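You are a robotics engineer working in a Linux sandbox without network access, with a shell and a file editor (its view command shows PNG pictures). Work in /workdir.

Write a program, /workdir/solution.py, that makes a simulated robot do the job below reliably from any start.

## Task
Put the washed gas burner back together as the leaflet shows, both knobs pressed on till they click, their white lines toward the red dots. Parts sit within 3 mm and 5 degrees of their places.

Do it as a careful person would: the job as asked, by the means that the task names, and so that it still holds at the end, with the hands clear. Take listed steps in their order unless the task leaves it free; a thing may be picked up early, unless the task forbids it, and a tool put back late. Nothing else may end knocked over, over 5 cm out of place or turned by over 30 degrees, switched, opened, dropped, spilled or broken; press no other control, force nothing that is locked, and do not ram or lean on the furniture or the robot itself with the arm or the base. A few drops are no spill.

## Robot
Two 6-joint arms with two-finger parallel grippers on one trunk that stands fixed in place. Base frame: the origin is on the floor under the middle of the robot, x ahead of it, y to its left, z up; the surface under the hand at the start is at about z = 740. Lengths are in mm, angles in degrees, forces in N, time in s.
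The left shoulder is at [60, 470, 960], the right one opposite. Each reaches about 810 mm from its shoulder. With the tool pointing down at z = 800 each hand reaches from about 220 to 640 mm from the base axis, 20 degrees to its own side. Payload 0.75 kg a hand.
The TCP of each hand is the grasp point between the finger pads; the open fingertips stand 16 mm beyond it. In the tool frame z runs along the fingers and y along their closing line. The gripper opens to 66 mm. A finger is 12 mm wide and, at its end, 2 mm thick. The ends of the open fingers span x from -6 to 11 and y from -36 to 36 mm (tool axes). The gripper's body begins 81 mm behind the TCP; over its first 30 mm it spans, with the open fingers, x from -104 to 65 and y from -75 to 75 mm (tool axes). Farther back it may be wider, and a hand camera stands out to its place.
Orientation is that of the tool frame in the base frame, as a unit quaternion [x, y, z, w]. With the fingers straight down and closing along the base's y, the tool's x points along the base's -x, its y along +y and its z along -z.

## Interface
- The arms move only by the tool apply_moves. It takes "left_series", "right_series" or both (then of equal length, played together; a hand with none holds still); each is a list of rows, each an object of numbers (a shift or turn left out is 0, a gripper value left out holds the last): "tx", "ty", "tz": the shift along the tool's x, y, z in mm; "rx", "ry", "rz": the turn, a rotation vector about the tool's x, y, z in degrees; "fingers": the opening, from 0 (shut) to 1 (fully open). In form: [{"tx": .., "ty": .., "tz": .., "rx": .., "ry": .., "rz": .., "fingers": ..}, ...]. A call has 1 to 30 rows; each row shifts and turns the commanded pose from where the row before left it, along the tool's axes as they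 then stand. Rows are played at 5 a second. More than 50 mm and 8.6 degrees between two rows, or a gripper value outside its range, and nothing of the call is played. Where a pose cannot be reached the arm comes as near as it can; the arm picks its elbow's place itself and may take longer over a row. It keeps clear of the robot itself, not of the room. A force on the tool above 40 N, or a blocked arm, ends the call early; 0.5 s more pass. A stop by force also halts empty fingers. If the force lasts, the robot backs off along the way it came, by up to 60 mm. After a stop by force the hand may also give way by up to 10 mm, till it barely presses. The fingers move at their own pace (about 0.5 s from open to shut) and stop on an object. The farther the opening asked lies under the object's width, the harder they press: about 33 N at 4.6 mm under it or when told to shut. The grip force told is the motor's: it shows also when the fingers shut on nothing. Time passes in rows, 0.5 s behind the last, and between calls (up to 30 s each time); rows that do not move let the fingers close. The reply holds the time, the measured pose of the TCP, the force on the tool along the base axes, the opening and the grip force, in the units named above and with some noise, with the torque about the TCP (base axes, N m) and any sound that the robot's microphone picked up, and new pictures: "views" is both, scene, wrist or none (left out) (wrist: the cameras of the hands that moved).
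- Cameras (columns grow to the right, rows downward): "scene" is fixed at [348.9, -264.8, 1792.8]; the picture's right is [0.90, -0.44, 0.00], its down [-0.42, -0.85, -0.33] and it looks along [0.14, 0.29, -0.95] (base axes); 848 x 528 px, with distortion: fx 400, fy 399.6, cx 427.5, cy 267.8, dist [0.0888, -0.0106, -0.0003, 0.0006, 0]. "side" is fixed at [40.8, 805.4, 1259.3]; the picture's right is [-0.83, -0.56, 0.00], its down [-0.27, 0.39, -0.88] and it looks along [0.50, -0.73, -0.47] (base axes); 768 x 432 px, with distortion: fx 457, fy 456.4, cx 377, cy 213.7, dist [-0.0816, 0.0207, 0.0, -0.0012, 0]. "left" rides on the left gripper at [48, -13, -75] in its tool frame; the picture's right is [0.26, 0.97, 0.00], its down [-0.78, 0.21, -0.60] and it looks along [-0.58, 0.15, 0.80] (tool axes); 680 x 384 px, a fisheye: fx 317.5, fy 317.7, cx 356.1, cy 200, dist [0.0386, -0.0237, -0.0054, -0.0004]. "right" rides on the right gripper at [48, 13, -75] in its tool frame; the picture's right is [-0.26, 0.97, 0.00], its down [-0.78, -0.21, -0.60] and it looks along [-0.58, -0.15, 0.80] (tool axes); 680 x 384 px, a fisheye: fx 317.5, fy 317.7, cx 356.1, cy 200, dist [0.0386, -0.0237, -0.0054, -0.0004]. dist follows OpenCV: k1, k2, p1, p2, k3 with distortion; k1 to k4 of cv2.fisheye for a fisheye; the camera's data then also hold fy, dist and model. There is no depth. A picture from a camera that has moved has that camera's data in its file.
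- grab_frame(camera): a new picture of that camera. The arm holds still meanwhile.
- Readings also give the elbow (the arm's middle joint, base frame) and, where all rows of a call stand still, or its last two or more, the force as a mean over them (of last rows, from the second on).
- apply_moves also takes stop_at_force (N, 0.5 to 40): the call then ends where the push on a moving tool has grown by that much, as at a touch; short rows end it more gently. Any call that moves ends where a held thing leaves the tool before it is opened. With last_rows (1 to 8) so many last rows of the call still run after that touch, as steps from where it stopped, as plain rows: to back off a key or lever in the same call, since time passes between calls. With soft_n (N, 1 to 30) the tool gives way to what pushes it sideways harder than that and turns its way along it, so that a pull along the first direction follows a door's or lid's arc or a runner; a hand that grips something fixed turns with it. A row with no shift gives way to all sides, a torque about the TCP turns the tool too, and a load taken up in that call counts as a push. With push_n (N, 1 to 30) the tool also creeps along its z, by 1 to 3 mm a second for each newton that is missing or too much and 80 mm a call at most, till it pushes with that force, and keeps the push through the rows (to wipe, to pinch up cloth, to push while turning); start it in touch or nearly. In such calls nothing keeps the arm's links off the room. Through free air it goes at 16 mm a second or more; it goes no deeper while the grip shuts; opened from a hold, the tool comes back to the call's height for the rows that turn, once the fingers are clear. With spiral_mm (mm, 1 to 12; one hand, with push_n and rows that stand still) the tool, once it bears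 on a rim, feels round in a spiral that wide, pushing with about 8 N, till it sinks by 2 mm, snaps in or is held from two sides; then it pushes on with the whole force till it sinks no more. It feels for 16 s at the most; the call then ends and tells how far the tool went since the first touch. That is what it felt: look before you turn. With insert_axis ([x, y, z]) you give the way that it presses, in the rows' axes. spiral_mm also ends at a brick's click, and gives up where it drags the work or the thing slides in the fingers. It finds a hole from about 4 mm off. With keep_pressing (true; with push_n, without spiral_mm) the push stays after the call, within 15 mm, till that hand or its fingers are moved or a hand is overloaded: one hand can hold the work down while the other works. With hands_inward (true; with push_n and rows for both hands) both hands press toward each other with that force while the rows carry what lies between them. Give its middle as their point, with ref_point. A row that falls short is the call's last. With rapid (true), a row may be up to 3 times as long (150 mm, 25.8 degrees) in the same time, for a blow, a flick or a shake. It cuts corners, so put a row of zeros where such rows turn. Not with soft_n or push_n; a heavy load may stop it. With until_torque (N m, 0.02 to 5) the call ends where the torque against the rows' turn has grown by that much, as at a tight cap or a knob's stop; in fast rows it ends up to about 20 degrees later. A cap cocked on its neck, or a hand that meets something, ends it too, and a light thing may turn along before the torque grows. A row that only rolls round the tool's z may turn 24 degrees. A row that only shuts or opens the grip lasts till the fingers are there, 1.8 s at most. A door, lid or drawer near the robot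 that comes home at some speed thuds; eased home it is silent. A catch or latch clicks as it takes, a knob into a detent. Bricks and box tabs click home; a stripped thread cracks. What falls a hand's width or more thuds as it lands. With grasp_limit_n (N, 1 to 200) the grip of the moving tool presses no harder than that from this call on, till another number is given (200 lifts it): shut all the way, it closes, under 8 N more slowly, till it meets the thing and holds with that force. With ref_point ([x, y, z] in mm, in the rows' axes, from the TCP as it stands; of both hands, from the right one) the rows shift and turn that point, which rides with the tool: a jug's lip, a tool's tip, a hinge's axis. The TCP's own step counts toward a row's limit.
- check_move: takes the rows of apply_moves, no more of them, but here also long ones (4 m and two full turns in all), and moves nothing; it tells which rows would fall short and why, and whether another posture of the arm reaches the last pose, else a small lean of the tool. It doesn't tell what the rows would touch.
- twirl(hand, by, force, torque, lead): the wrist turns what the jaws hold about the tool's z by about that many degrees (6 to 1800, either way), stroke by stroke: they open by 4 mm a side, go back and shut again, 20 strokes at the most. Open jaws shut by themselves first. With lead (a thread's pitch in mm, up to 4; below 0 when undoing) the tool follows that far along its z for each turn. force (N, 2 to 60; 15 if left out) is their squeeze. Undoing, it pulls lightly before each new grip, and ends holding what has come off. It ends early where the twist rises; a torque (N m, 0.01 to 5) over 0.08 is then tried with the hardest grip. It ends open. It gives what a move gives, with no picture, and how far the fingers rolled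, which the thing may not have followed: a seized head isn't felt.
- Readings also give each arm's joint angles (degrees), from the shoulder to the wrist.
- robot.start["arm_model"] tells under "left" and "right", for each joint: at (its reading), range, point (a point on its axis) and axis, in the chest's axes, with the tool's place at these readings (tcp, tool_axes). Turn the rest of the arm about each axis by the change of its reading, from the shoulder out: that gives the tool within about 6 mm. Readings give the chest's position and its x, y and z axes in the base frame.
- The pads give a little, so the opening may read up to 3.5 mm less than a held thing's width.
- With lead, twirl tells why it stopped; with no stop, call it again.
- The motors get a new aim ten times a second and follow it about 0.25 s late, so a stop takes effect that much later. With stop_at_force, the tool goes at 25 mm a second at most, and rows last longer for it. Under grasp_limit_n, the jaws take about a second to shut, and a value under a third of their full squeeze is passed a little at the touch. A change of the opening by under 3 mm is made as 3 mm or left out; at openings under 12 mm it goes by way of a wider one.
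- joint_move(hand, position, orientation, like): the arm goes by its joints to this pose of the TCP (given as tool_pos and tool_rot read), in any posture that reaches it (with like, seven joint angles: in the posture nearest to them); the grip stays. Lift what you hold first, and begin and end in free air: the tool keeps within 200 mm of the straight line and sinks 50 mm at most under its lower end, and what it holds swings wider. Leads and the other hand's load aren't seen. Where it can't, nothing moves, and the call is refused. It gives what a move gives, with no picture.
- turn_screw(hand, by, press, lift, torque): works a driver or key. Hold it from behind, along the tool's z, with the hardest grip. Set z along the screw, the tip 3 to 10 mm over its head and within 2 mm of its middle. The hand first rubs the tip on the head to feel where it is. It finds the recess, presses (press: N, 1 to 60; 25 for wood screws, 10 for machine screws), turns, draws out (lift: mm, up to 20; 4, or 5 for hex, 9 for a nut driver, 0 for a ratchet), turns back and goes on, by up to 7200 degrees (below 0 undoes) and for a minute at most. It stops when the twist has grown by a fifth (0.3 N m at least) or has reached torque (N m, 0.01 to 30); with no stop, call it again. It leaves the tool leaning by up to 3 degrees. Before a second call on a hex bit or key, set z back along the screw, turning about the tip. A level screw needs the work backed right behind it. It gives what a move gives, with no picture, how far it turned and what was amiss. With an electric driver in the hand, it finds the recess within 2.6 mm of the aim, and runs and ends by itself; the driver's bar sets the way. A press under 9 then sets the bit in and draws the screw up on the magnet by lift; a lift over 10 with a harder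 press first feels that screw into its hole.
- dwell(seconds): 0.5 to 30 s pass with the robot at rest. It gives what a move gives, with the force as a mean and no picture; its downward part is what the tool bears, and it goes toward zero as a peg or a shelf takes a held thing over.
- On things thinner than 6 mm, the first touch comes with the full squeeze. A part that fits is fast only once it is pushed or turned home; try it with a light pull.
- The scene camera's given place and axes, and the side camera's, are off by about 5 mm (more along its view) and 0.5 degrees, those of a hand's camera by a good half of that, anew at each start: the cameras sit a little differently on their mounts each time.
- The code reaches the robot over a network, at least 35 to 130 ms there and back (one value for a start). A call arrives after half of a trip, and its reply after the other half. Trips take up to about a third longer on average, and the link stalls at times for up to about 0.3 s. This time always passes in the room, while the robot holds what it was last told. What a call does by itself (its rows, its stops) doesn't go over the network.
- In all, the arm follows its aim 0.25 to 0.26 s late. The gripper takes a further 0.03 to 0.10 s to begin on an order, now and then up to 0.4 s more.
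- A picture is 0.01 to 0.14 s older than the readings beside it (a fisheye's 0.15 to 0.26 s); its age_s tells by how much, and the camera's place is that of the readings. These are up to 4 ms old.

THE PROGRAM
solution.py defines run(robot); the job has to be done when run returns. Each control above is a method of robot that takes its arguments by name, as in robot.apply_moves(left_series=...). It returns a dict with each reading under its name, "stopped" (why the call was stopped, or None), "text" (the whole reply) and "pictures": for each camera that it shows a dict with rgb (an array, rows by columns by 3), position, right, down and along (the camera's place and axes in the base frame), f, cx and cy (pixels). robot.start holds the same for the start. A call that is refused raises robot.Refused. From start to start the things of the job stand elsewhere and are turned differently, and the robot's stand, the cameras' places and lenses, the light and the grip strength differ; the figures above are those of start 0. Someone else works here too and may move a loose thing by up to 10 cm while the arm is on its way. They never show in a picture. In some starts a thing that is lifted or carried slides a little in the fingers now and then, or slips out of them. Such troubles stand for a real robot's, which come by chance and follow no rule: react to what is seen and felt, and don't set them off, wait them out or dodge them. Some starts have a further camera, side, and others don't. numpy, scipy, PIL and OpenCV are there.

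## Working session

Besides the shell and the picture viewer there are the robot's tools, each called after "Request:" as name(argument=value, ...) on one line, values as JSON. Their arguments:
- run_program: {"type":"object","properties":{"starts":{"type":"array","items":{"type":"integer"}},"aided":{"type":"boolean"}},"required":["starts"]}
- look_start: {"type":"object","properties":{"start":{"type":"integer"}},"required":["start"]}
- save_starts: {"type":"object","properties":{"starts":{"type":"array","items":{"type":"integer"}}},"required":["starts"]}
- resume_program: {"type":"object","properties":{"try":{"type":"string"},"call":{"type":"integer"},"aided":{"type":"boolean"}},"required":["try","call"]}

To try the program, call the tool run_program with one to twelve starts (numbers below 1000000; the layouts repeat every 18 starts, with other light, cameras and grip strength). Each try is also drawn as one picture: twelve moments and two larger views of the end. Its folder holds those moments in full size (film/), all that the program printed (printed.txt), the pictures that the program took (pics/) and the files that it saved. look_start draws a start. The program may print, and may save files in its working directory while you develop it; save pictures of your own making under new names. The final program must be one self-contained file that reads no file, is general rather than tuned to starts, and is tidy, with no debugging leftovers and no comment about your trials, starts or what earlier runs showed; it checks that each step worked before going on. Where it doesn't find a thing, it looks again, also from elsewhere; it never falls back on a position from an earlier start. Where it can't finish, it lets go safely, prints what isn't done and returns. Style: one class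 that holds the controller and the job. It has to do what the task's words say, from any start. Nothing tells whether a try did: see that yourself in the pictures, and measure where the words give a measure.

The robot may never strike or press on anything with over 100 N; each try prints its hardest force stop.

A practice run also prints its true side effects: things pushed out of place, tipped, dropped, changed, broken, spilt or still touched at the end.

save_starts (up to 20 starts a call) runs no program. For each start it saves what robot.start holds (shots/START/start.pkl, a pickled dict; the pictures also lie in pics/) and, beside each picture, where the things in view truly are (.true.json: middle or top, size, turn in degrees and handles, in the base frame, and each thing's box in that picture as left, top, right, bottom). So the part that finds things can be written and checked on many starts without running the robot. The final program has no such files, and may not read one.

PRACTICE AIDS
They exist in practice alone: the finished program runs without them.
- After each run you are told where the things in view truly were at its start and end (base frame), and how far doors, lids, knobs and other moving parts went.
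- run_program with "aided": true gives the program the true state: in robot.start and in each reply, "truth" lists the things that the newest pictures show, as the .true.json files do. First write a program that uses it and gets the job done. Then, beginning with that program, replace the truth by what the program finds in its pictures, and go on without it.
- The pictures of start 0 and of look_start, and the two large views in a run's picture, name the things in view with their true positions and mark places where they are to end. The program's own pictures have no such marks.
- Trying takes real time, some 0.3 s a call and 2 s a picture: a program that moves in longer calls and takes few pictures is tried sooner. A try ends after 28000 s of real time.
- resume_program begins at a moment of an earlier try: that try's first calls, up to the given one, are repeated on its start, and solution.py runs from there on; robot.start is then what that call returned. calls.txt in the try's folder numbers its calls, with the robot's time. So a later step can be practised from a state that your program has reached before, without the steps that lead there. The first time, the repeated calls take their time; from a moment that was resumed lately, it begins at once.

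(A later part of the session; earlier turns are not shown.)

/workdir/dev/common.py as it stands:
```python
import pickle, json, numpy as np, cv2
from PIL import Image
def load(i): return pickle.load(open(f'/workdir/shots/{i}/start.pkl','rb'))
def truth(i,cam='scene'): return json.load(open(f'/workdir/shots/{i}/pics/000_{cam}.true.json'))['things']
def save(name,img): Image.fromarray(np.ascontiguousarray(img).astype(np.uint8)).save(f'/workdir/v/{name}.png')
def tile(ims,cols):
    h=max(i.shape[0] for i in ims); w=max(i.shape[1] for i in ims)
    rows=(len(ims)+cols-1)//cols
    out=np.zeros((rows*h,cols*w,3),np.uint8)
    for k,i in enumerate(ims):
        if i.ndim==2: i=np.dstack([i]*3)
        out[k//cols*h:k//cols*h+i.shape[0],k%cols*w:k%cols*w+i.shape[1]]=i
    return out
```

View /workdir/v/sc0.png

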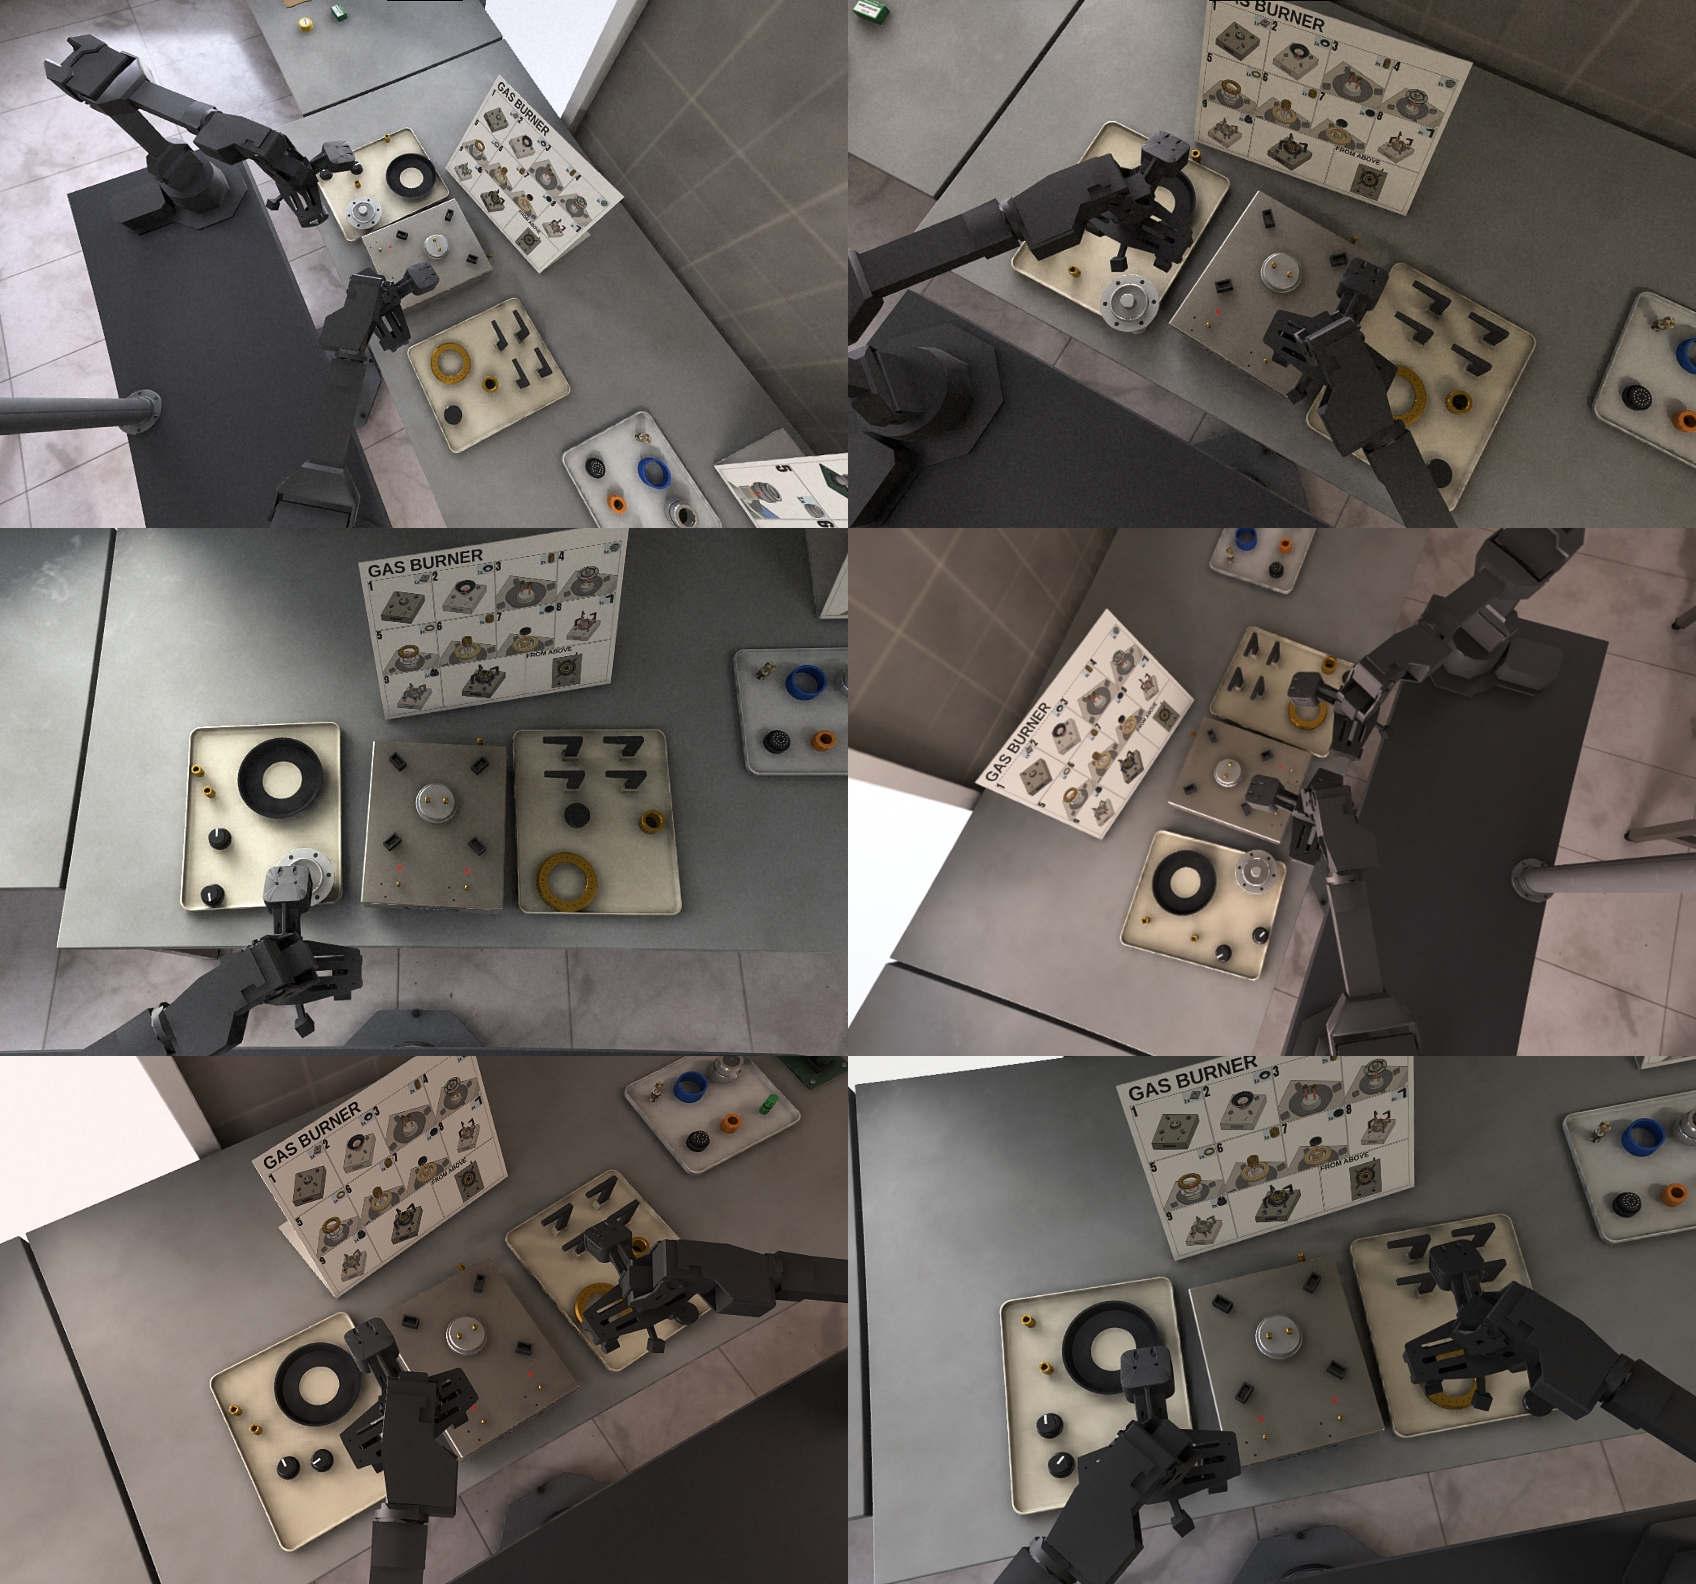

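View /workdir/v/sc1.png

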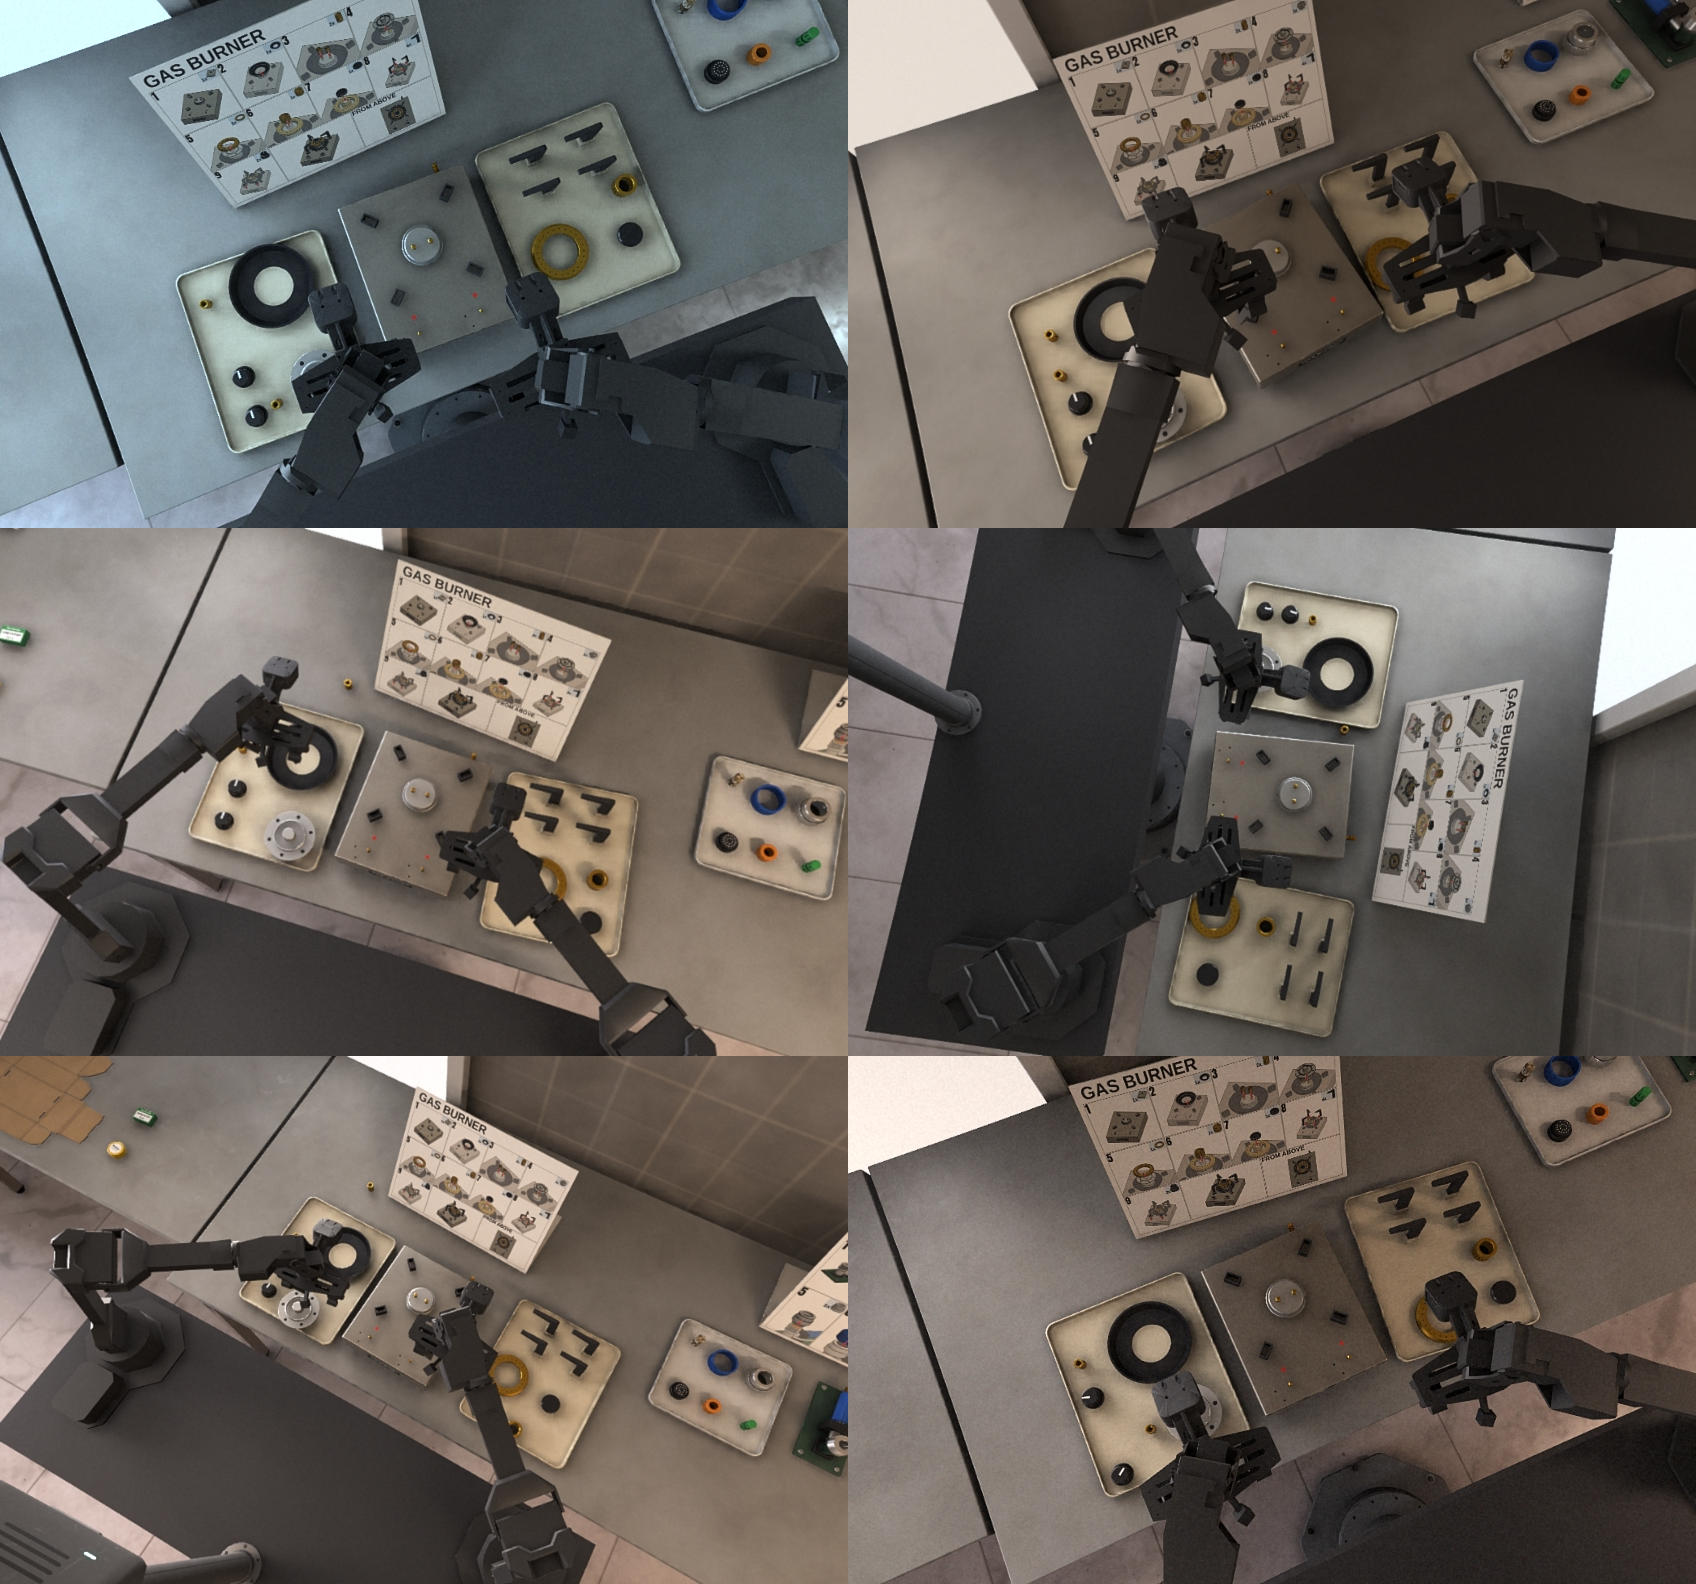

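View /workdir/v/sc2.png

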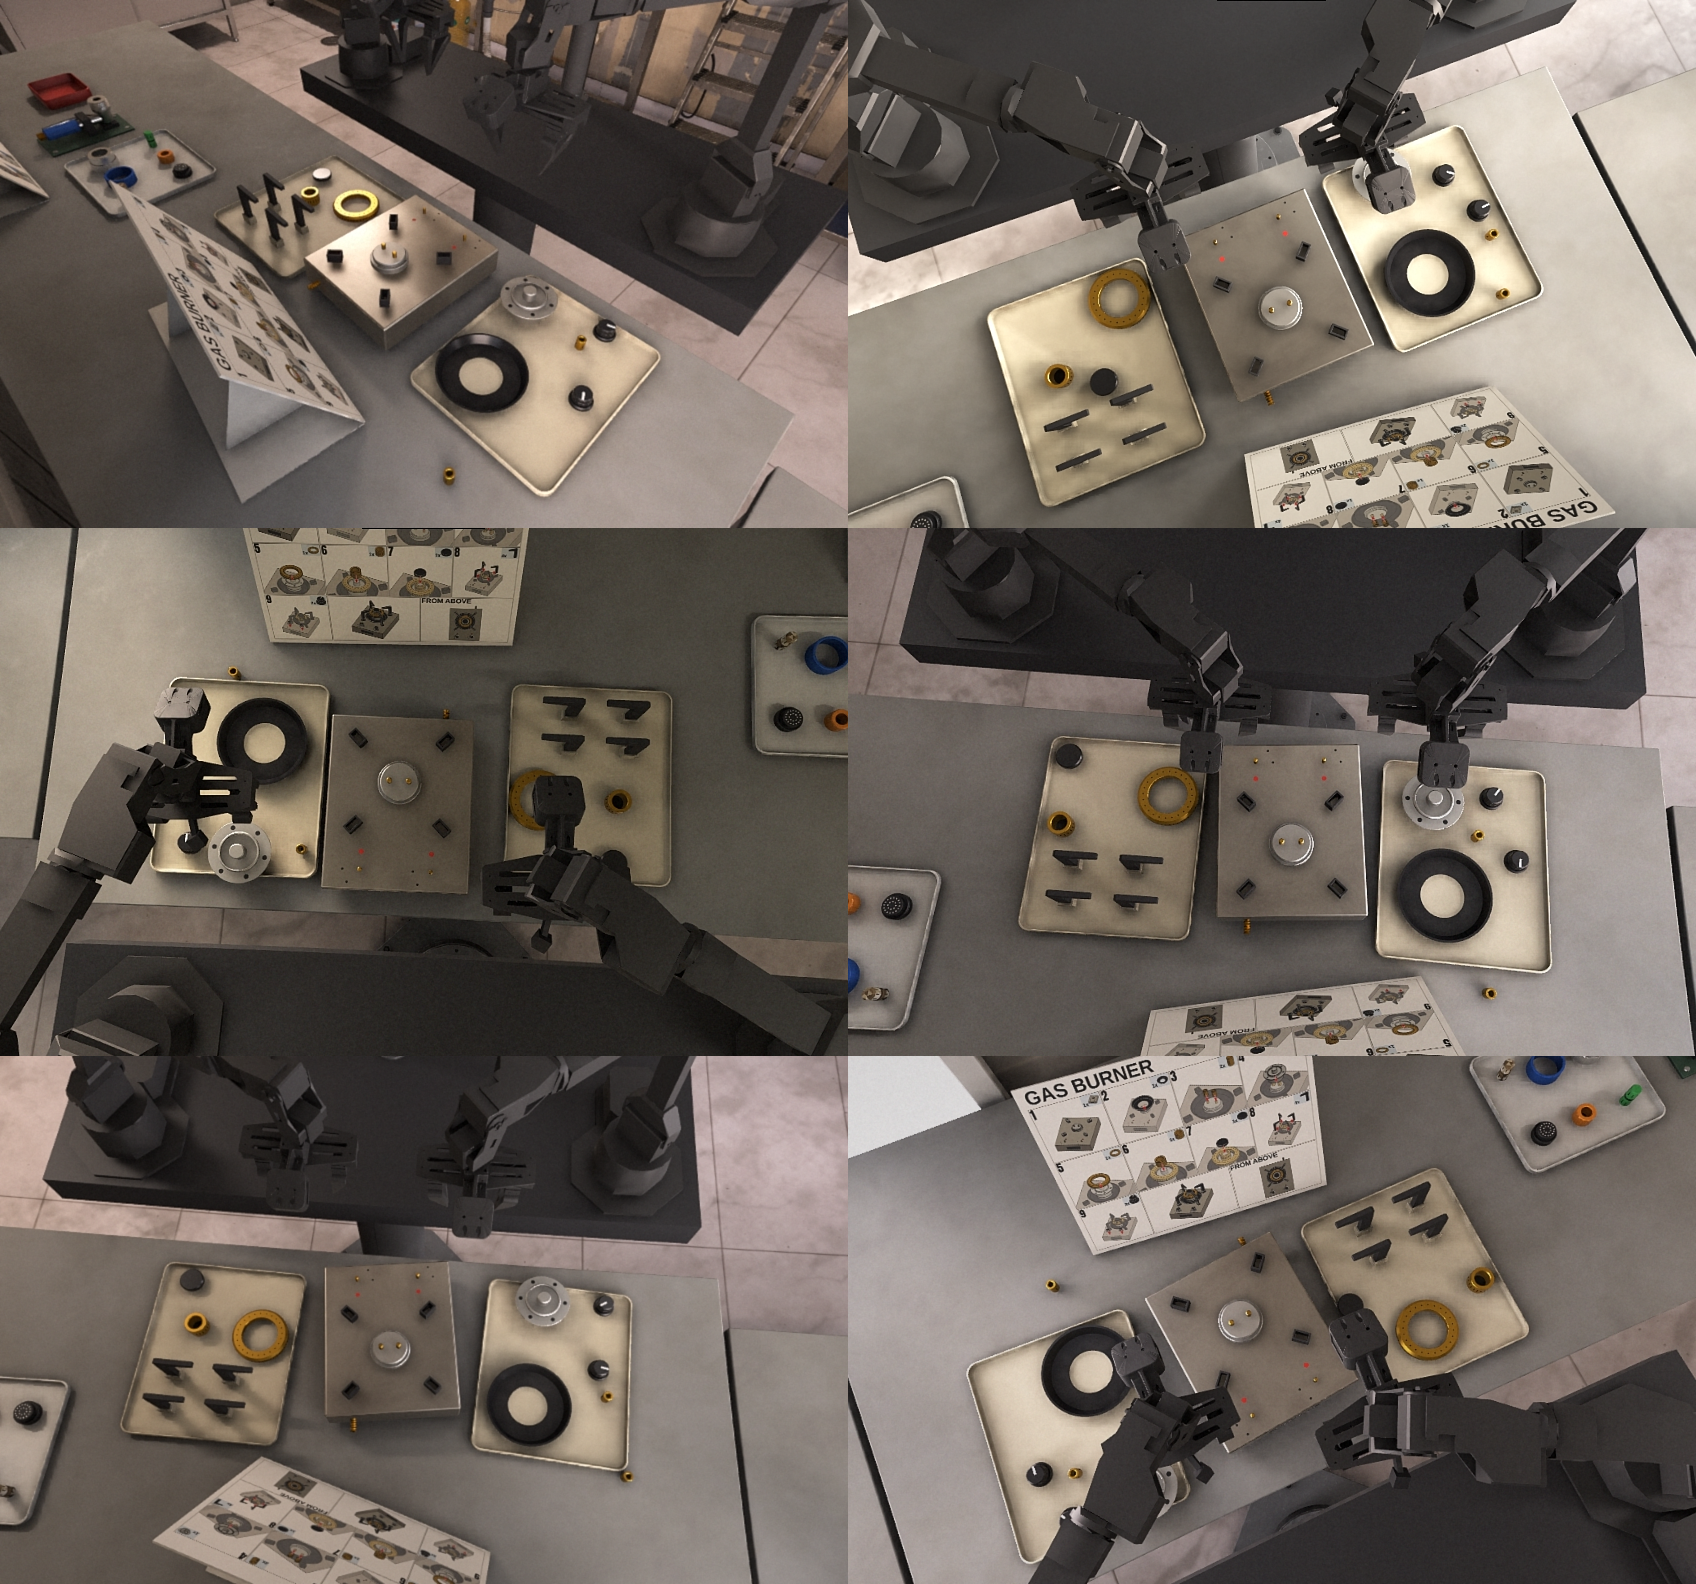

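```bash
cd /workdir/dev; python3 -c "
from common import *
im=load(5)['pictures']['scene']['rgb'][0:210,260:580]
a=cv2.resize(im,None,fx=4,fy=4,interpolation=cv2.INTER_CUBIC)
save('leaf',a)
for i in range(18):
    s=load(i); print(i,s['pictures']['side']['position'],s['pictures']['side']['f'], [ (s['pictures'][c]['f'],s['pictures'][c]['cx'],s['pictures'][c]['cy'],s['pictures'][c]['rgb'].shape,s['pictures'][c]['model']) for c in ('left','right')])
"
```

```text
0 [  40.8  805.4 1259.3] 457.0 [(317.5, 356.1, 200.0, (384, 680, 3), 'fisheye'), (317.5, 356.1, 200.0, (384, 680, 3), 'fisheye')]
1 [ 344.6 -759.2 1221.2] 506.1 [(317.5, 356.1, 200.0, (384, 680, 3), 'fisheye'), (317.5, 356.1, 200.0, (384, 680, 3), 'fisheye')]
2 [  81.9  698.2 1316.8] 479.7 [(317.5, 356.1, 200.0, (384, 680, 3), 'fisheye'), (317.5, 356.1, 200.0, (384, 680, 3), 'fisheye')]
3 [ 386.5  838.8 1296.4] 450.1 [(317.5, 356.1, 200.0, (384, 680, 3), 'fisheye'), (317.5, 356.1, 200.0, (384, 680, 3), 'fisheye')]
4 [   -8.  -1020.9  1250.8] 554.1 [(317.5, 356.1, 200.0, (384, 680, 3), 'fisheye'), (317.5, 356.1, 200.0, (384, 680, 3), 'fisheye')]
5 [  68.9  734.  1248.3] 489.6 [(317.5, 356.1, 200.0, (384, 680, 3), 'fisheye'), (317.5, 356.1, 200.0, (384, 680, 3), 'fisheye')]
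6 [  68.6  758.  1118.6] 527.9 [(317.5, 356.1, 200.0, (384, 680, 3), 'fisheye'), (317.5, 356.1, 200.0, (384, 680, 3), 'fisheye')]
7 [  11.6  797.6 1289.8] 475.7 [(317.5, 356.1, 200.0, (384, 680, 3), 'fisheye'), (317.5, 356.1, 200.0, (384, 680, 3), 'fisheye')]
8 [ 138.   863.8 1155.5] 462.5 [(317.5, 356.1, 200.0, (384, 680, 3), 'fisheye'), (317.5, 356.1, 200.0, (384, 680, 3), 'fisheye')]
9 [ 233.5  764.3 1267.5] 443.4 [(317.5, 356.1, 200.0, (384, 680, 3), 'fisheye'), (317.5, 356.1, 200.0, (384, 680, 3), 'fisheye')]
10 [ 323.8  834.2 1205.2] 477.2 [(317.5, 356.1, 200.0, (384, 680, 3), 'fisheye'), (317.5, 356.1, 200.0, (384, 680, 3), 'fisheye')]
11 [ 122.   830.9 1187. ] 459.5 [(317.5, 356.1, 200.0, (384, 680, 3), 'fisheye'), (317.5, 356.1, 200.0, (384, 680, 3), 'fisheye')]
12 [ 116.2  900.5 1193.7] 511.9 [(317.5, 356.1, 200.0, (384, 680, 3), 'fisheye'), (317.5, 356.1, 200.0, (384, 680, 3), 'fisheye')]
13 [ 356.   831.2 1104.9] 480.7 [(317.5, 356.1, 200.0, (384, 680, 3), 'fisheye'), (317.5, 356.1, 200.0, (384, 680, 3), 'fisheye')]
14 [ 135.5  917.5 1218.1] 469.0 [(317.5, 356.1, 200.0, (384, 680, 3), 'fisheye'), (317.5, 356.1, 200.0, (384, 680, 3), 'fisheye')]
15 [  57.7 -750.4 1240.4] 460.2 [(317.5, 356.1, 200.0, (384, 680, 3), 'fisheye'), (317.5, 356.1, 200.0, (384, 680, 3), 'fisheye')]
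16 [ 235.6  968.8 1243.7] 480.1 [(317.5, 356.1, 200.0, (384, 680, 3), 'fisheye'), (317.5, 356.1, 200.0, (384, 680, 3), 'fisheye')]
17 [ 374.2  847.4 1082.5] 493.7 [(317.5, 356.1, 200.0, (384, 680, 3), 'fisheye'), (317.5, 356.1, 200.0, (384, 680, 3), 'fisheye')]
```

View /workdir/v/leaf.png

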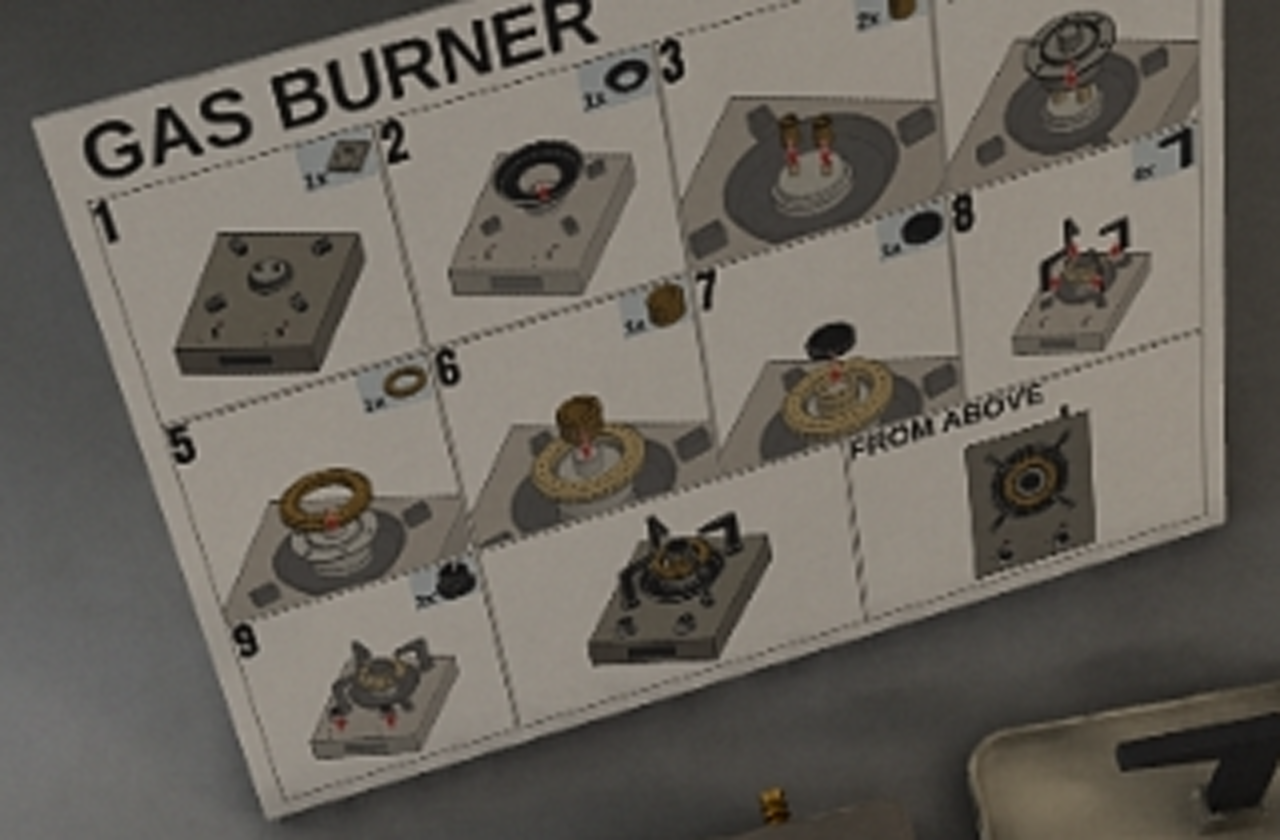

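```bash
cd /workdir; cat > dev/xlib.py <<'EOF'
import pickle, time
import numpy as np
from scipy.spatial.transform import Rotation as Rot

def down(yaw=0.0, pitch=0.0, roll=0.0):
    R0=np.diag([-1.0,1.0,-1.0])
    return Rot.from_euler('z',yaw,degrees=True).as_matrix()@Rot.from_euler('y',pitch,degrees=True).as_matrix()@Rot.from_euler('x',roll,degrees=True).as_matrix()@R0

class X:
    def __init__(s,robot):
        s.r=robot; s.last=robot.start; s.log=[('start',None,robot.start)]
        s.cmd={h:s.pose(h) for h in ('left','right')}
    def pose(s,h):
        return np.array(s.last[h+'_tool_pos'],float),Rot.from_quat(s.last[h+'_tool_rot']).as_matrix()
    def call(s,name,**kw):
        r=getattr(s.r,name)(**kw)
        s.log.append((name,kw,r))
        if 'left_tool_pos' in r: s.last=r
        return r
    def rows(s,h,p,R,step=40,astep=8,n=None):
        p0,R0=s.cmd[h]
        rv=Rot.from_matrix(R0.T@R).as_rotvec()
        if n is None: n=max(1,int(np.ceil(max(np.linalg.norm(p-p0)/step,np.degrees(np.linalg.norm(rv))/astep))))
        out=[];Rc=R0
        for k in range(n):
            d=Rc.T@((p-p0)/n); a=np.degrees(rv)/n
            out.append(dict(tx=d[0],ty=d[1],tz=d[2],rx=a[0],ry=a[1],rz=a[2]))
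            Rc=Rc@Rot.from_rotvec(rv/n).as_matrix()
        return [{k:float(v) for k,v in r.items()} for r in out]
    def go(s,h,p,R=None,fingers=None,hold=0,step=40,n=None,**kw):
        p=np.array(p,float)
        if R is None: R=s.cmd[h][1]
        rows=s.rows(h,p,R,step=step,n=n)+[{} for _ in range(hold)]
        if fingers is not None: rows[0]['fingers']=fingers
        while rows:
            r=s.call('apply_moves',**{h+'_series':rows[:30]},**kw); rows=rows[30:]
        s.cmd[h]=(p,R)
        pm,Rm=s.pose(h)
        print('t %.1f'%r['clock'],h,'cmd',p.round(1),'err',(pm-p).round(1),'rot',np.degrees(Rot.from_matrix(Rm@R.T).as_rotvec()).round(2),'F',r[h+'_contact_force'],'op',r[h+'_opening'],r['stopped'])
        return r
    def snap(s,c):
        r=s.call('grab_frame',camera=c); return r['pictures'][c]
    def dump(s,name='log.pkl'):
        pickle.dump(s.log,open(name,'wb'))
EOF
cat > dev/x1.py <<'EOF'
def run(robot):
    x=X(robot)
    try:
        x.go('right',[350,-450,1000],down())
        print(x.last['text'])
        x.go('right',[350,-450,1000],down())
        x.go('right',[350,-450,1000],down(),hold=3)
        r=x.call('grab_frame',camera='right'); print(r['text'], list(r))
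        x.go('left',[400,70,1000],down());x.snap('left')
        x.go('left',[450,70,920],down());x.snap('left')
        x.go('left',[520,70,880],down());x.snap('left')
        x.go('left',[380,70,870],down());x.snap('left')
        x.go('left',[400,130,840],down(0,20));x.snap('left')
        x.go('left',[500,70,950],down(0,0));
        x.go('left',[640,130,940],down(0,-20));x.snap('left')
        x.go('left',[640,40,940],down(0,-20));x.snap('left')
        x.go('left',[660,130,880],down(0,-20));x.snap('left')
        x.go('left',[660,40,880],down(0,-20));x.snap('left')
        x.go('left',[560,200,950],down(0,0))
        x.go('left',[560,328,850],down());x.snap('left')
        x.go('left',[390,266,850],down());x.snap('left')
        x.go('left',[340,266,810],down(0,-15));x.snap('left')
        x.go('left',[380,330,850],down(0,0))
        x.go('left',[425,372,795],down());x.snap('left')
        x.go('left',[440,425,795],down());x.snap('left')
        x.go('left',[350,450,1000],down())
        x.go('right',[430,-206,810],down());x.snap('right')
        x.go('right',[500,-294,800],down());x.snap('right')
        x.go('right',[385,-317,790],down());x.snap('right')
        x.go('right',[460,-250,880],down());x.snap('right')
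        x.go('right',[560,-202,870],down());x.snap('right')
        x.go('right',[580,-160,870],down(-90));x.snap('right')
        x.go('right',[350,-450,1000],down())
        x.snap('scene')
    finally:
        x.dump()
EOF
cat dev/xlib.py dev/x1.py > solution.py
```

```text
(no output)
```

Request:
run_program(starts=[0], aided=true)

```text
start 0: the program ran to its end; ended at 42 s after 50 calls; force stops 0; side effects: none; picture: runs/002_start0/film.png
truly, at the start (base frame, mm): boiling ring middle [526.0, 70.0, 791.0], turned -91.0 degrees; drip bowl middle [590.0, 328.0, 752.0], turned 6.0 degrees; mixer tube middle [437.0, 372.0, 755.0], turned 122.0 degrees; mixer tube middle [580.0, 477.0, 755.0], turned -45.0 degrees; burner head middle [414.0, 266.0, 770.0], turned 167.0 degrees; flame ring middle [448.0, -206.0, 750.0], turned -90.0 degrees; burner crown middle [512.0, -294.0, 757.0], turned -177.0 degrees; burner cap middle [398.0, -317.0, 752.0], turned 37.0 degrees; pan prong middle [578.0, -202.0, 790.0], turned -90.0 degrees; pan prong middle [638.0, -202.0, 790.0], turned -90.0 degrees; pan prong middle [578.0, -302.0, 790.0], turned -90.0 degrees; pan prong middle [638.0, -302.0, 790.0], turned -90.0 degrees; gas knob middle [367.0, 447.0, 756.0], turned 42.0 degrees; gas knob middle [455.0, 425.0, 756.0], turned -88.0 degrees; cream prong tray middle [523.0, -261.0, 751.0], turned -90.0 degrees; cream bowl tray middle [501.0, 352.0, 746.0], turned -88.0 degrees
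truly, at the end (base frame, mm): boiling ring middle [526.0, 70.0, 791.0], turned -91.0 degrees; drip bowl middle [590.0, 328.0, 752.0], turned 6.0 degrees; mixer tube middle [437.0, 372.0, 755.0], turned 122.0 degrees; mixer tube middle [580.0, 477.0, 755.0], turned -45.0 degrees; burner head middle [414.0, 266.0, 770.0], turned 167.0 degrees; flame ring middle [448.0, -206.0, 750.0], turned -90.0 degrees; burner crown middle [512.0, -294.0, 757.0], turned -177.0 degrees; burner cap middle [398.0, -317.0, 752.0], turned 37.0 degrees; pan prong middle [578.0, -202.0, 790.0], turned -90.0 degrees; pan prong middle [638.0, -202.0, 790.0], turned -90.0 degrees; pan prong middle [578.0, -302.0, 790.0], turned -90.0 degrees; pan prong middle [638.0, -302.0, 790.0], turned -90.0 degrees; gas knob middle [367.0, 447.0, 756.0], turned 42.0 degrees; gas knob middle [455.0, 425.0, 756.0], turned -88.0 degrees; spray rose middle [640.0, -555.0, 754.0], turned -90.0 degrees; swirl ring middle [640.0, -630.0, 754.0], turned -90.0 degrees
0.] err [-30.   -1.8   8.2] rot [ 0.92  0.57 -0.34] F [6.9, -10.7, -1.6] op 65.9 None
t 11.2 left cmd [400. 130. 840.] err [-29.3   2.   20.1] rot [ 0.04 -0.19  0.23] F [-7.3, 7.0, 0.2] op 65.9 None
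t 12.9 left cmd [500.  70. 950.] err [-34.7   1.6  15.6] rot [-0.34  0.8  -0.11] F [-4.1, 3.7, 0.3] op 65.9 None
t 14.1 left cmd [640. 130. 940.] err [-89.7 -16.1   0. ] rot [0.41 9.79 0.31] F [-1.2, 1.3, -2.6] op 65.9 None
t 14.9 left cmd [640.  40. 940.] err [-90.9  71.7   5. ] rot [0.21 9.45 0.15] F [-3.0, 3.0, -2.7] op 65.9 None
t 16.2 left cmd [660. 130. 880.] err [-97.5  74.5  -0.9] rot [ 0.64 10.13  0.35] F [13.3, -7.4, -1.2] op 65.9 None
t 17.4 left cmd [660.  40. 880.] err [-99.4  70.3  11.3] rot [-0.15  8.75 -0.49] F [-12.6, 9.9, -0.9] op 65.9 None
t 19.4 left cmd [560. 200. 950.] err [-87.5  72.1  17.7] rot [0.   8.95 0.34] F [11.8, -5.4, 0.5] op 65.9 None
t 20.9 left cmd [560. 328. 850.] err [-100.8   67.4   19.6] rot [-0.57  9.18  0.23] F [9.7, -1.7, -1.2] op 65.9 None
t 22.6 left cmd [390. 266. 850.] err [-97.1  70.4  50.6] rot [-0.23  8.38 -0.23] F [6.7, -3.6, 0.0] op 65.9 None
t 23.6 left cmd [340. 266. 810.] err [-101.6   66.1   58.5] rot [-0.39  8.46  0.3 ] F [4.9, -3.8, -0.9] op 65.9 None
t 24.9 left cmd [380. 330. 850.] err [-100.6   71.1   50.4] rot [-0.57  7.68 -0.11] F [-5.0, 0.8, -0.8] op 65.9 None
t 26.1 left cmd [425. 372. 795.] err [-110.6   67.8   46. ] rot [-0.8   8.49  0.34] F [-5.3, 1.1, 0.6] op 65.9 None
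t 27.1 left cmd [440. 425. 795.] err [-108.5   65.9   42.6] rot [-1.03  8.15  0.34] F [-5.8, -1.1, -0.3] op 65.9 None
t 28.9 left cmd [ 350.  450. 1000.] err [-76.5  71.2  46.7] rot [-1.26  8.95  0.23] F [0.3, -0.1, -3.0] op 65.9 None
t 31.1 right cmd [ 430. -206.  810.] err [-3.3  0.1  4.2] rot [ 0.46  0.34 -0.11] F [-6.0, -4.5, 1.0] op 65.9 None
t 32.4 right cmd [ 500. -294.  800.] err [-2.7  2.3  0.9] rot [ 0.57  0.23 -0.46] F [-8.6, -4.0, 0.2] op 65.9 None
t 33.6 right cmd [ 385. -317.  790.] err [ 1.2  2.6 -1.7] rot [0.23 0.69 0.  ] F [6.8, 2.6, -4.1] op 65.9 None
t 35.2 right cmd [ 460. -250.  880.] err [-2.7 -0.5  2.5] rot [ 0.57  0.23 -0.11] F [-8.2, -4.5, -1.1] op 65.9 None
t 36.4 right cmd [ 560. -202.  870.] err [-4.9 -1.4 -0.8] rot [ 0.46  0.34 -0.23] F [-12.7, -6.3, -0.6] op 65.9 None
t 39.1 right cmd [ 580. -160.  870.] err [ -8.2 -10.9  -3. ] rot [ 0.33  0.65 22.68] F [-9.6, -5.7, -0.5] op 65.9 None
t 42.2 right cmd [ 350. -450. 1000.] err [122.3 -75.1 -10.1] rot [ 1.38  0.35 22.01] F [9.3, -1.8, 0.0] op 65.9 None
```

```bash
cd /workdir; ls -R runs/002_start0 | head -70; head -50 runs/002_start0/printed.txt; head -20 runs/002_start0/calls.txt | cut -c1-200; cd dev; python3 -c "
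import pickle
L=pickle.load(open('../runs/002_start0/log.pkl','rb'))
for n,k,r in L:
    if n=='apply_moves':
        t=r['text'].split('\n')
        ex=[l for l in t if not l.split(':')[0].startswith(('left_','right_','chest','clock','truth'))]
        if ex: print(r['clock'],ex)
"
```

```text
runs/002_start0:
calls.txt
film
film.png
log.pkl
pics
printed.txt
solution.py

runs/002_start0/film:
00_0s.png
01_6s.png
02_11s.png
03_11s.png
04_16s.png
05_23s.png
06_29s.png
07_35s.png
08_42s.png
09_42s.png
10_42s.png
11_42s.png

runs/002_start0/pics:
000_left.json
000_left.png
000_right.json
000_right.png
000_scene.json
000_scene.png
000_side.json
000_side.png
004_right.json
004_right.png
007_left.json
007_left.png
009_left.json
009_left.png
011_left.json
011_left.png
013_left.json
013_left.png
016_left.json
016_left.png
019_left.json
019_left.png
021_left.json
021_left.png
024_left.json
024_left.png
026_left.json
026_left.png
029_left.json
029_left.png
032_left.json
032_left.png
034_left.json
034_left.png
037_left.json
037_left.png
039_left.json
039_left.png
043_right.json
043_right.png
045_right.json
045_right.png
047_right.json
047_right.png
050_right.json
050_right.png
t 2.4 right cmd [ 350. -450. 1000.] err [ 0.6  2.7 -3.6] rot [ 0.57  0.46 -0.34] F [7.7, 0.3, 2.4] op 65.9 None
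clock: 2.4
left_tool_pos: [308.4, 173.2, 1073.4]
left_tool_rot: [0.002, 1.0, 0.007, -0.005]
left_contact_force: [1.9, -2.1, 1.3]
left_moment: [0.12, 0.05, 0.02]
left_opening: 65.9
left_finger_force: 0.0
left_joint angles: [50.1, 6.1, 0.0, 79.8, 0.0, 95.1, 49.8]
left_elbow: [118.9, 399.9, 1252.0]
right_tool_pos: [350.6, -447.3, 996.4]
right_tool_rot: [0.003, 1.0, 0.005, -0.004]
right_contact_force: [7.7, 0.3, 2.4]
right_moment: [-0.08, 0.17, 0.0]
right_opening: 65.9
right_finger_force: 0.0
right_joint angles: [4.1, -10.9, 0.0, 114.4, 0.6, 77.1, 4.2]
right_elbow: [60.8, -469.9, 1266.1]
right joints allow a turn about the tool's z of: [170.0, -170.0]
chest position: [-0.0, 0.1, 960.0]
chest axes: [[1.0, 0.0, 0.0], [0.0, 1.0, 0.0], [0.0, 0.0, 1.0]]
t 3.2 right cmd [ 350. -450. 1000.] err [ 0.5  2.8 -3.7] rot [ 0.57  0.46 -0.34] F [7.5, 1.8, 2.6] op 65.9 None
t 4.5 right cmd [ 350. -450. 1000.] err [ 0.3  2.8 -3.8] rot [ 0.57  0.46 -0.34] F [6.5, 0.1, 1.5] op 65.9 None
taken ['stopped', 'text', 'taken', 'truth', 'pictures']
t 6.0 left cmd [ 400.   70. 1000.] err [-1.5  0.  -1.9] rot [0.34 0.34 0.  ] F [-8.9, 9.8, -4.0] op 65.9 None
t 7.2 left cmd [450.  70. 920.] err [ 0.4 -0.8  0.1] rot [0.34 0.34 0.23] F [-10.3, 10.7, -1.6] op 65.9 None
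t 8.3 left cmd [520.  70. 880.] err [-26.8   1.3  17.9] rot [0.   0.   0.34] F [-7.2, 7.4, -0.1] op 65.9 None
t 9.9 left cmd [380.  70. 870.] err [-30.   -1.8   8.2] rot [ 0.92  0.57 -0.34] F [6.9, -10.7, -1.6] op 65.9 None
t 11.2 left cmd [400. 130. 840.] err [-29.3   2.   20.1] rot [ 0.04 -0.19  0.23] F [-7.3, 7.0, 0.2] op 65.9 None
t 12.9 left cmd [500.  70. 950.] err [-34.7   1.6  15.6] rot [-0.34  0.8  -0.11] F [-4.1, 3.7, 0.3] op 65.9 None
t 14.1 left cmd [640. 130. 940.] err [-89.7 -16.1   0. ] rot [0.41 9.79 0.31] F [-1.2, 1.3, -2.6] op 65.9 None
t 14.9 left cmd [640.  40. 940.] err [-90.9  71.7   5. ] rot [0.21 9.45 0.15] F [-3.0, 3.0, -2.7] op 65.9 None
t 16.2 left cmd [660. 130. 880.] err [-97.5  74.5  -0.9] rot [ 0.64 10.13  0.35] F [13.3, -7.4, -1.2] op 65.9 None
t 17.4 left cmd [660.  40. 880.] err [-99.4  70.3  11.3] rot [-0.15  8.75 -0.49] F [-12.6, 9.9, -0.9] op 65.9 None
t 19.4 left cmd [560. 200. 950.] err [-87.5  72.1  17.7] rot [0.   8.95 0.34] F [11.8, -5.4, 0.5] op 65.9 None
t 20.9 left cmd [560. 328. 850.] err [-100.8   67.4   19.6] rot [-0.57  9.18  0.23] F [9.7, -1.7, -1.2] op 65.9 None
t 22.6 left cmd [390. 266. 850.] err [-97.1  70.4  50.6] rot [-0.23  8.38 -0.23] F [6.7, -3.6, 0.0] op 65.9 None
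t 23.6 left cmd [340. 266. 810.] err [-101.6   66.1   58.5] rot [-0.39  8.46  0.3 ] F [4.9, -3.8, -0.9] op 65.9 None
t 24.9 left cmd [380. 330. 850.] err [-100.6   71.1   50.4] rot [-0.57  7.68 -0.11] F [-5.0, 0.8, -0.8] op 65.9 None
t 26.1 left cmd [425. 372. 795.] err [-110.6   67.8   46. ] rot [-0.8   8.49  0.34] F [-5.3, 1.1, 0.6] op 65.9 None
t 27.1 left cmd [440. 425. 795.] err [-108.5   65.9   42.6] rot [-1.03  8.15  0.34] F [-5.8, -1.1, -0.3] op 65.9 None
t 28.9 left cmd [ 350.  450. 1000.] err [-76.5  71.2  46.7] rot [-1.26  8.95  0.23] F [0.3, -0.1, -3.0] op 65.9 None
t 31.1 right cmd [ 430. -206.  810.] err [-3.3  0.1  4.2] rot [ 0.46  0.34 -0.11] F [-6.0, -4.5, 1.0] op 65.9 None
t 32.4 right cmd [ 500. -294.  800.] err [-2.7  2.3  0.9] rot [ 0.57  0.23 -0.46] F [-8.6, -4.0, 0.2] op 65.9 None
t 33.6 right cmd [ 385. -317.  790.] err [ 1.2  2.6 -1.7] rot [0.23 0.69 0.  ] F [6.8, 2.6, -4.1] op 65.9 None
t 35.2 right cmd [ 460. -250.  880.] err [-2.7 -0.5  2.5] rot [ 0.57  0.23 -0.11] F [-8.2, -4.5, -1.1] op 65.9 None
t 36.4 right cmd [ 560. -202.  870.] err [-4.9 -1.4 -0.8] rot [ 0.46  0.34 -0.23] F [-12.7, -6.3, -0.6] op 65.9 None
t 39.1 right cmd [ 580. -160.  870.] err [ -8.2 -10.9  -3. ] rot [ 0.33  0.65 22.68] F [-9.6, -5.7, -0.5] op 65.9 None
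t 42.2 right cmd [ 350. -450. 1000.] err [122.3 -75.1 -10.1] rot [ 1.38  0.35 22.01] F [9.3, -1.8, 0.0] op 65.9 None
1 2.4 s apply_moves
2 3.2 s apply_moves
3 4.5 s apply_moves
4 4.6 s grab_frame
5 6.0 s apply_moves
6 6.1 s grab_frame
7 7.2 s apply_moves
8 7.3 s grab_frame
9 8.3 s apply_moves
10 8.3 s grab_frame
11 9.9 s apply_moves
12 10.0 s grab_frame
13 11.2 s apply_moves
14 11.2 s grab_frame
15 12.9 s apply_moves
16 14.1 s apply_moves
17 14.1 s grab_frame
18 14.9 s apply_moves
19 15.0 s grab_frame
20 16.2 s apply_moves
2.4 ["right joints allow a turn about the tool's z of: [170.0, -170.0]"]
3.2 ["right joints allow a turn about the tool's z of: [170.0, -170.0]"]
4.5 ["right joints allow a turn about the tool's z of: [170.0, -170.0]"]
6.0 ["left joints allow a turn about the tool's z of: [220.0, -120.0]"]
7.2 ["left joints allow a turn about the tool's z of: [220.0, -130.0]"]
8.3 ['left hand out of reach, approached as far as the arm can: row 2 (row 2: the arm is stretched; short by 6.0 mm and 0.0 degrees)', "left joints allow a turn about the tool's z of: [210.0, -130.0]"]
9.9 ["left joints allow a turn about the tool's z of: [230.0, -120.0]"]
11.2 ["left joints allow a turn about the tool's z of: [210.0, -130.0]"]
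12.9 ['left hand out of reach, approached as far as the arm can: row 5 (row 5: the arm is stretched; short by 6.0 mm and 1.0 degrees)', "left joints allow a turn about the tool's z of: [220.0, -130.0]"]
14.1 ['left hand out of reach, approached as far as the arm can: row 3 (row 3: the arm is stretched; short by 21.0 mm and 2.0 degrees)', "left joints allow a turn about the tool's z of: [210.0, -130.0]"]
14.9 ['left hand out of reach, approached as far as the arm can: row 1 (row 1: the arm is stretched; short by 29.0 mm and 0.0 degrees)', "left joints allow a turn about the tool's z of: [210.0, -130.0]"]
16.2 ["left joints allow a turn about the tool's z of: [200.0, -140.0]"]
17.4 ["left joints allow a turn about the tool's z of: [210.0, -130.0]"]
19.4 ["left joints allow a turn about the tool's z of: [190.0, -150.0]"]
20.9 ["left joints allow a turn about the tool's z of: [180.0, -160.0]"]
22.6 ["left joints allow a turn about the tool's z of: [200.0, -150.0]"]
23.6 ["left joints allow a turn about the tool's z of: [220.0, -130.0]"]
24.9 ["left joints allow a turn about the tool's z of: [180.0, -160.0]"]
26.1 ["left joints allow a turn about the tool's z of: [180.0, -170.0]"]
27.1 ["left joints allow a turn about the tool's z of: [170.0, -180.0]"]
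28.9 ["left joints allow a turn about the tool's z of: [160.0, -180.0]"]
31.1 ["right joints allow a turn about the tool's z of: [140.0, -210.0]"]
32.4 ["right joints allow a turn about the tool's z of: [150.0, -190.0]"]
33.6 ["right joints allow a turn about the tool's z of: [150.0, -200.0]"]
35.2 ["right joints allow a turn about the tool's z of: [140.0, -200.0]"]
36.4 ["right joints allow a turn about the tool's z of: [140.0, -200.0]"]
39.1 ['right hand out of reach, approached as far as the arm can: row 10 (row 10: joint 2 at its end (1 is at the shoulder); short by 6.0 mm and 8.0 degrees)', "right joints allow a turn about the tool's z of: [70.0, -270.0]"]
42.2 ["right joints allow a turn about the tool's z of: [200.0, -140.0]"]
```

```bash
cd /workdir/dev; cat >> common.py <<'EOF'
def runlog(name):
    import glob
    d=sorted(glob.glob(f'/workdir/runs/{name}*'))[-1]
    return pickle.load(open(d+'/log.pkl','rb'))
def pics(L):
    out=[]
    for i,(n,k,r) in enumerate(L):
        for c,p in (r.get('pictures') or {}).items(): out.append((i,c,p))
    return out
EOF
python3 -c "
from common import *
P=[p for p in pics(runlog('002')) if p[0]>0]
print([(p[0],p[1]) for p in P])
save('a',tile([p[2]['rgb'][::-1,::-1] for p in P[1:7]],2))
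save('b',tile([p[2]['rgb'][::-1,::-1] for p in P if p[1]=='right'][1:],2))
"
```

```text
[(4, 'right'), (6, 'left'), (8, 'left'), (10, 'left'), (12, 'left'), (14, 'left'), (17, 'left'), (19, 'left'), (21, 'left'), (23, 'left'), (26, 'left'), (28, 'left'), (30, 'left'), (33, 'left'), (35, 'left'), (38, 'right'), (40, 'right'), (42, 'right'), (44, 'right'), (46, 'right'), (48, 'right'), (50, 'scene')]
```

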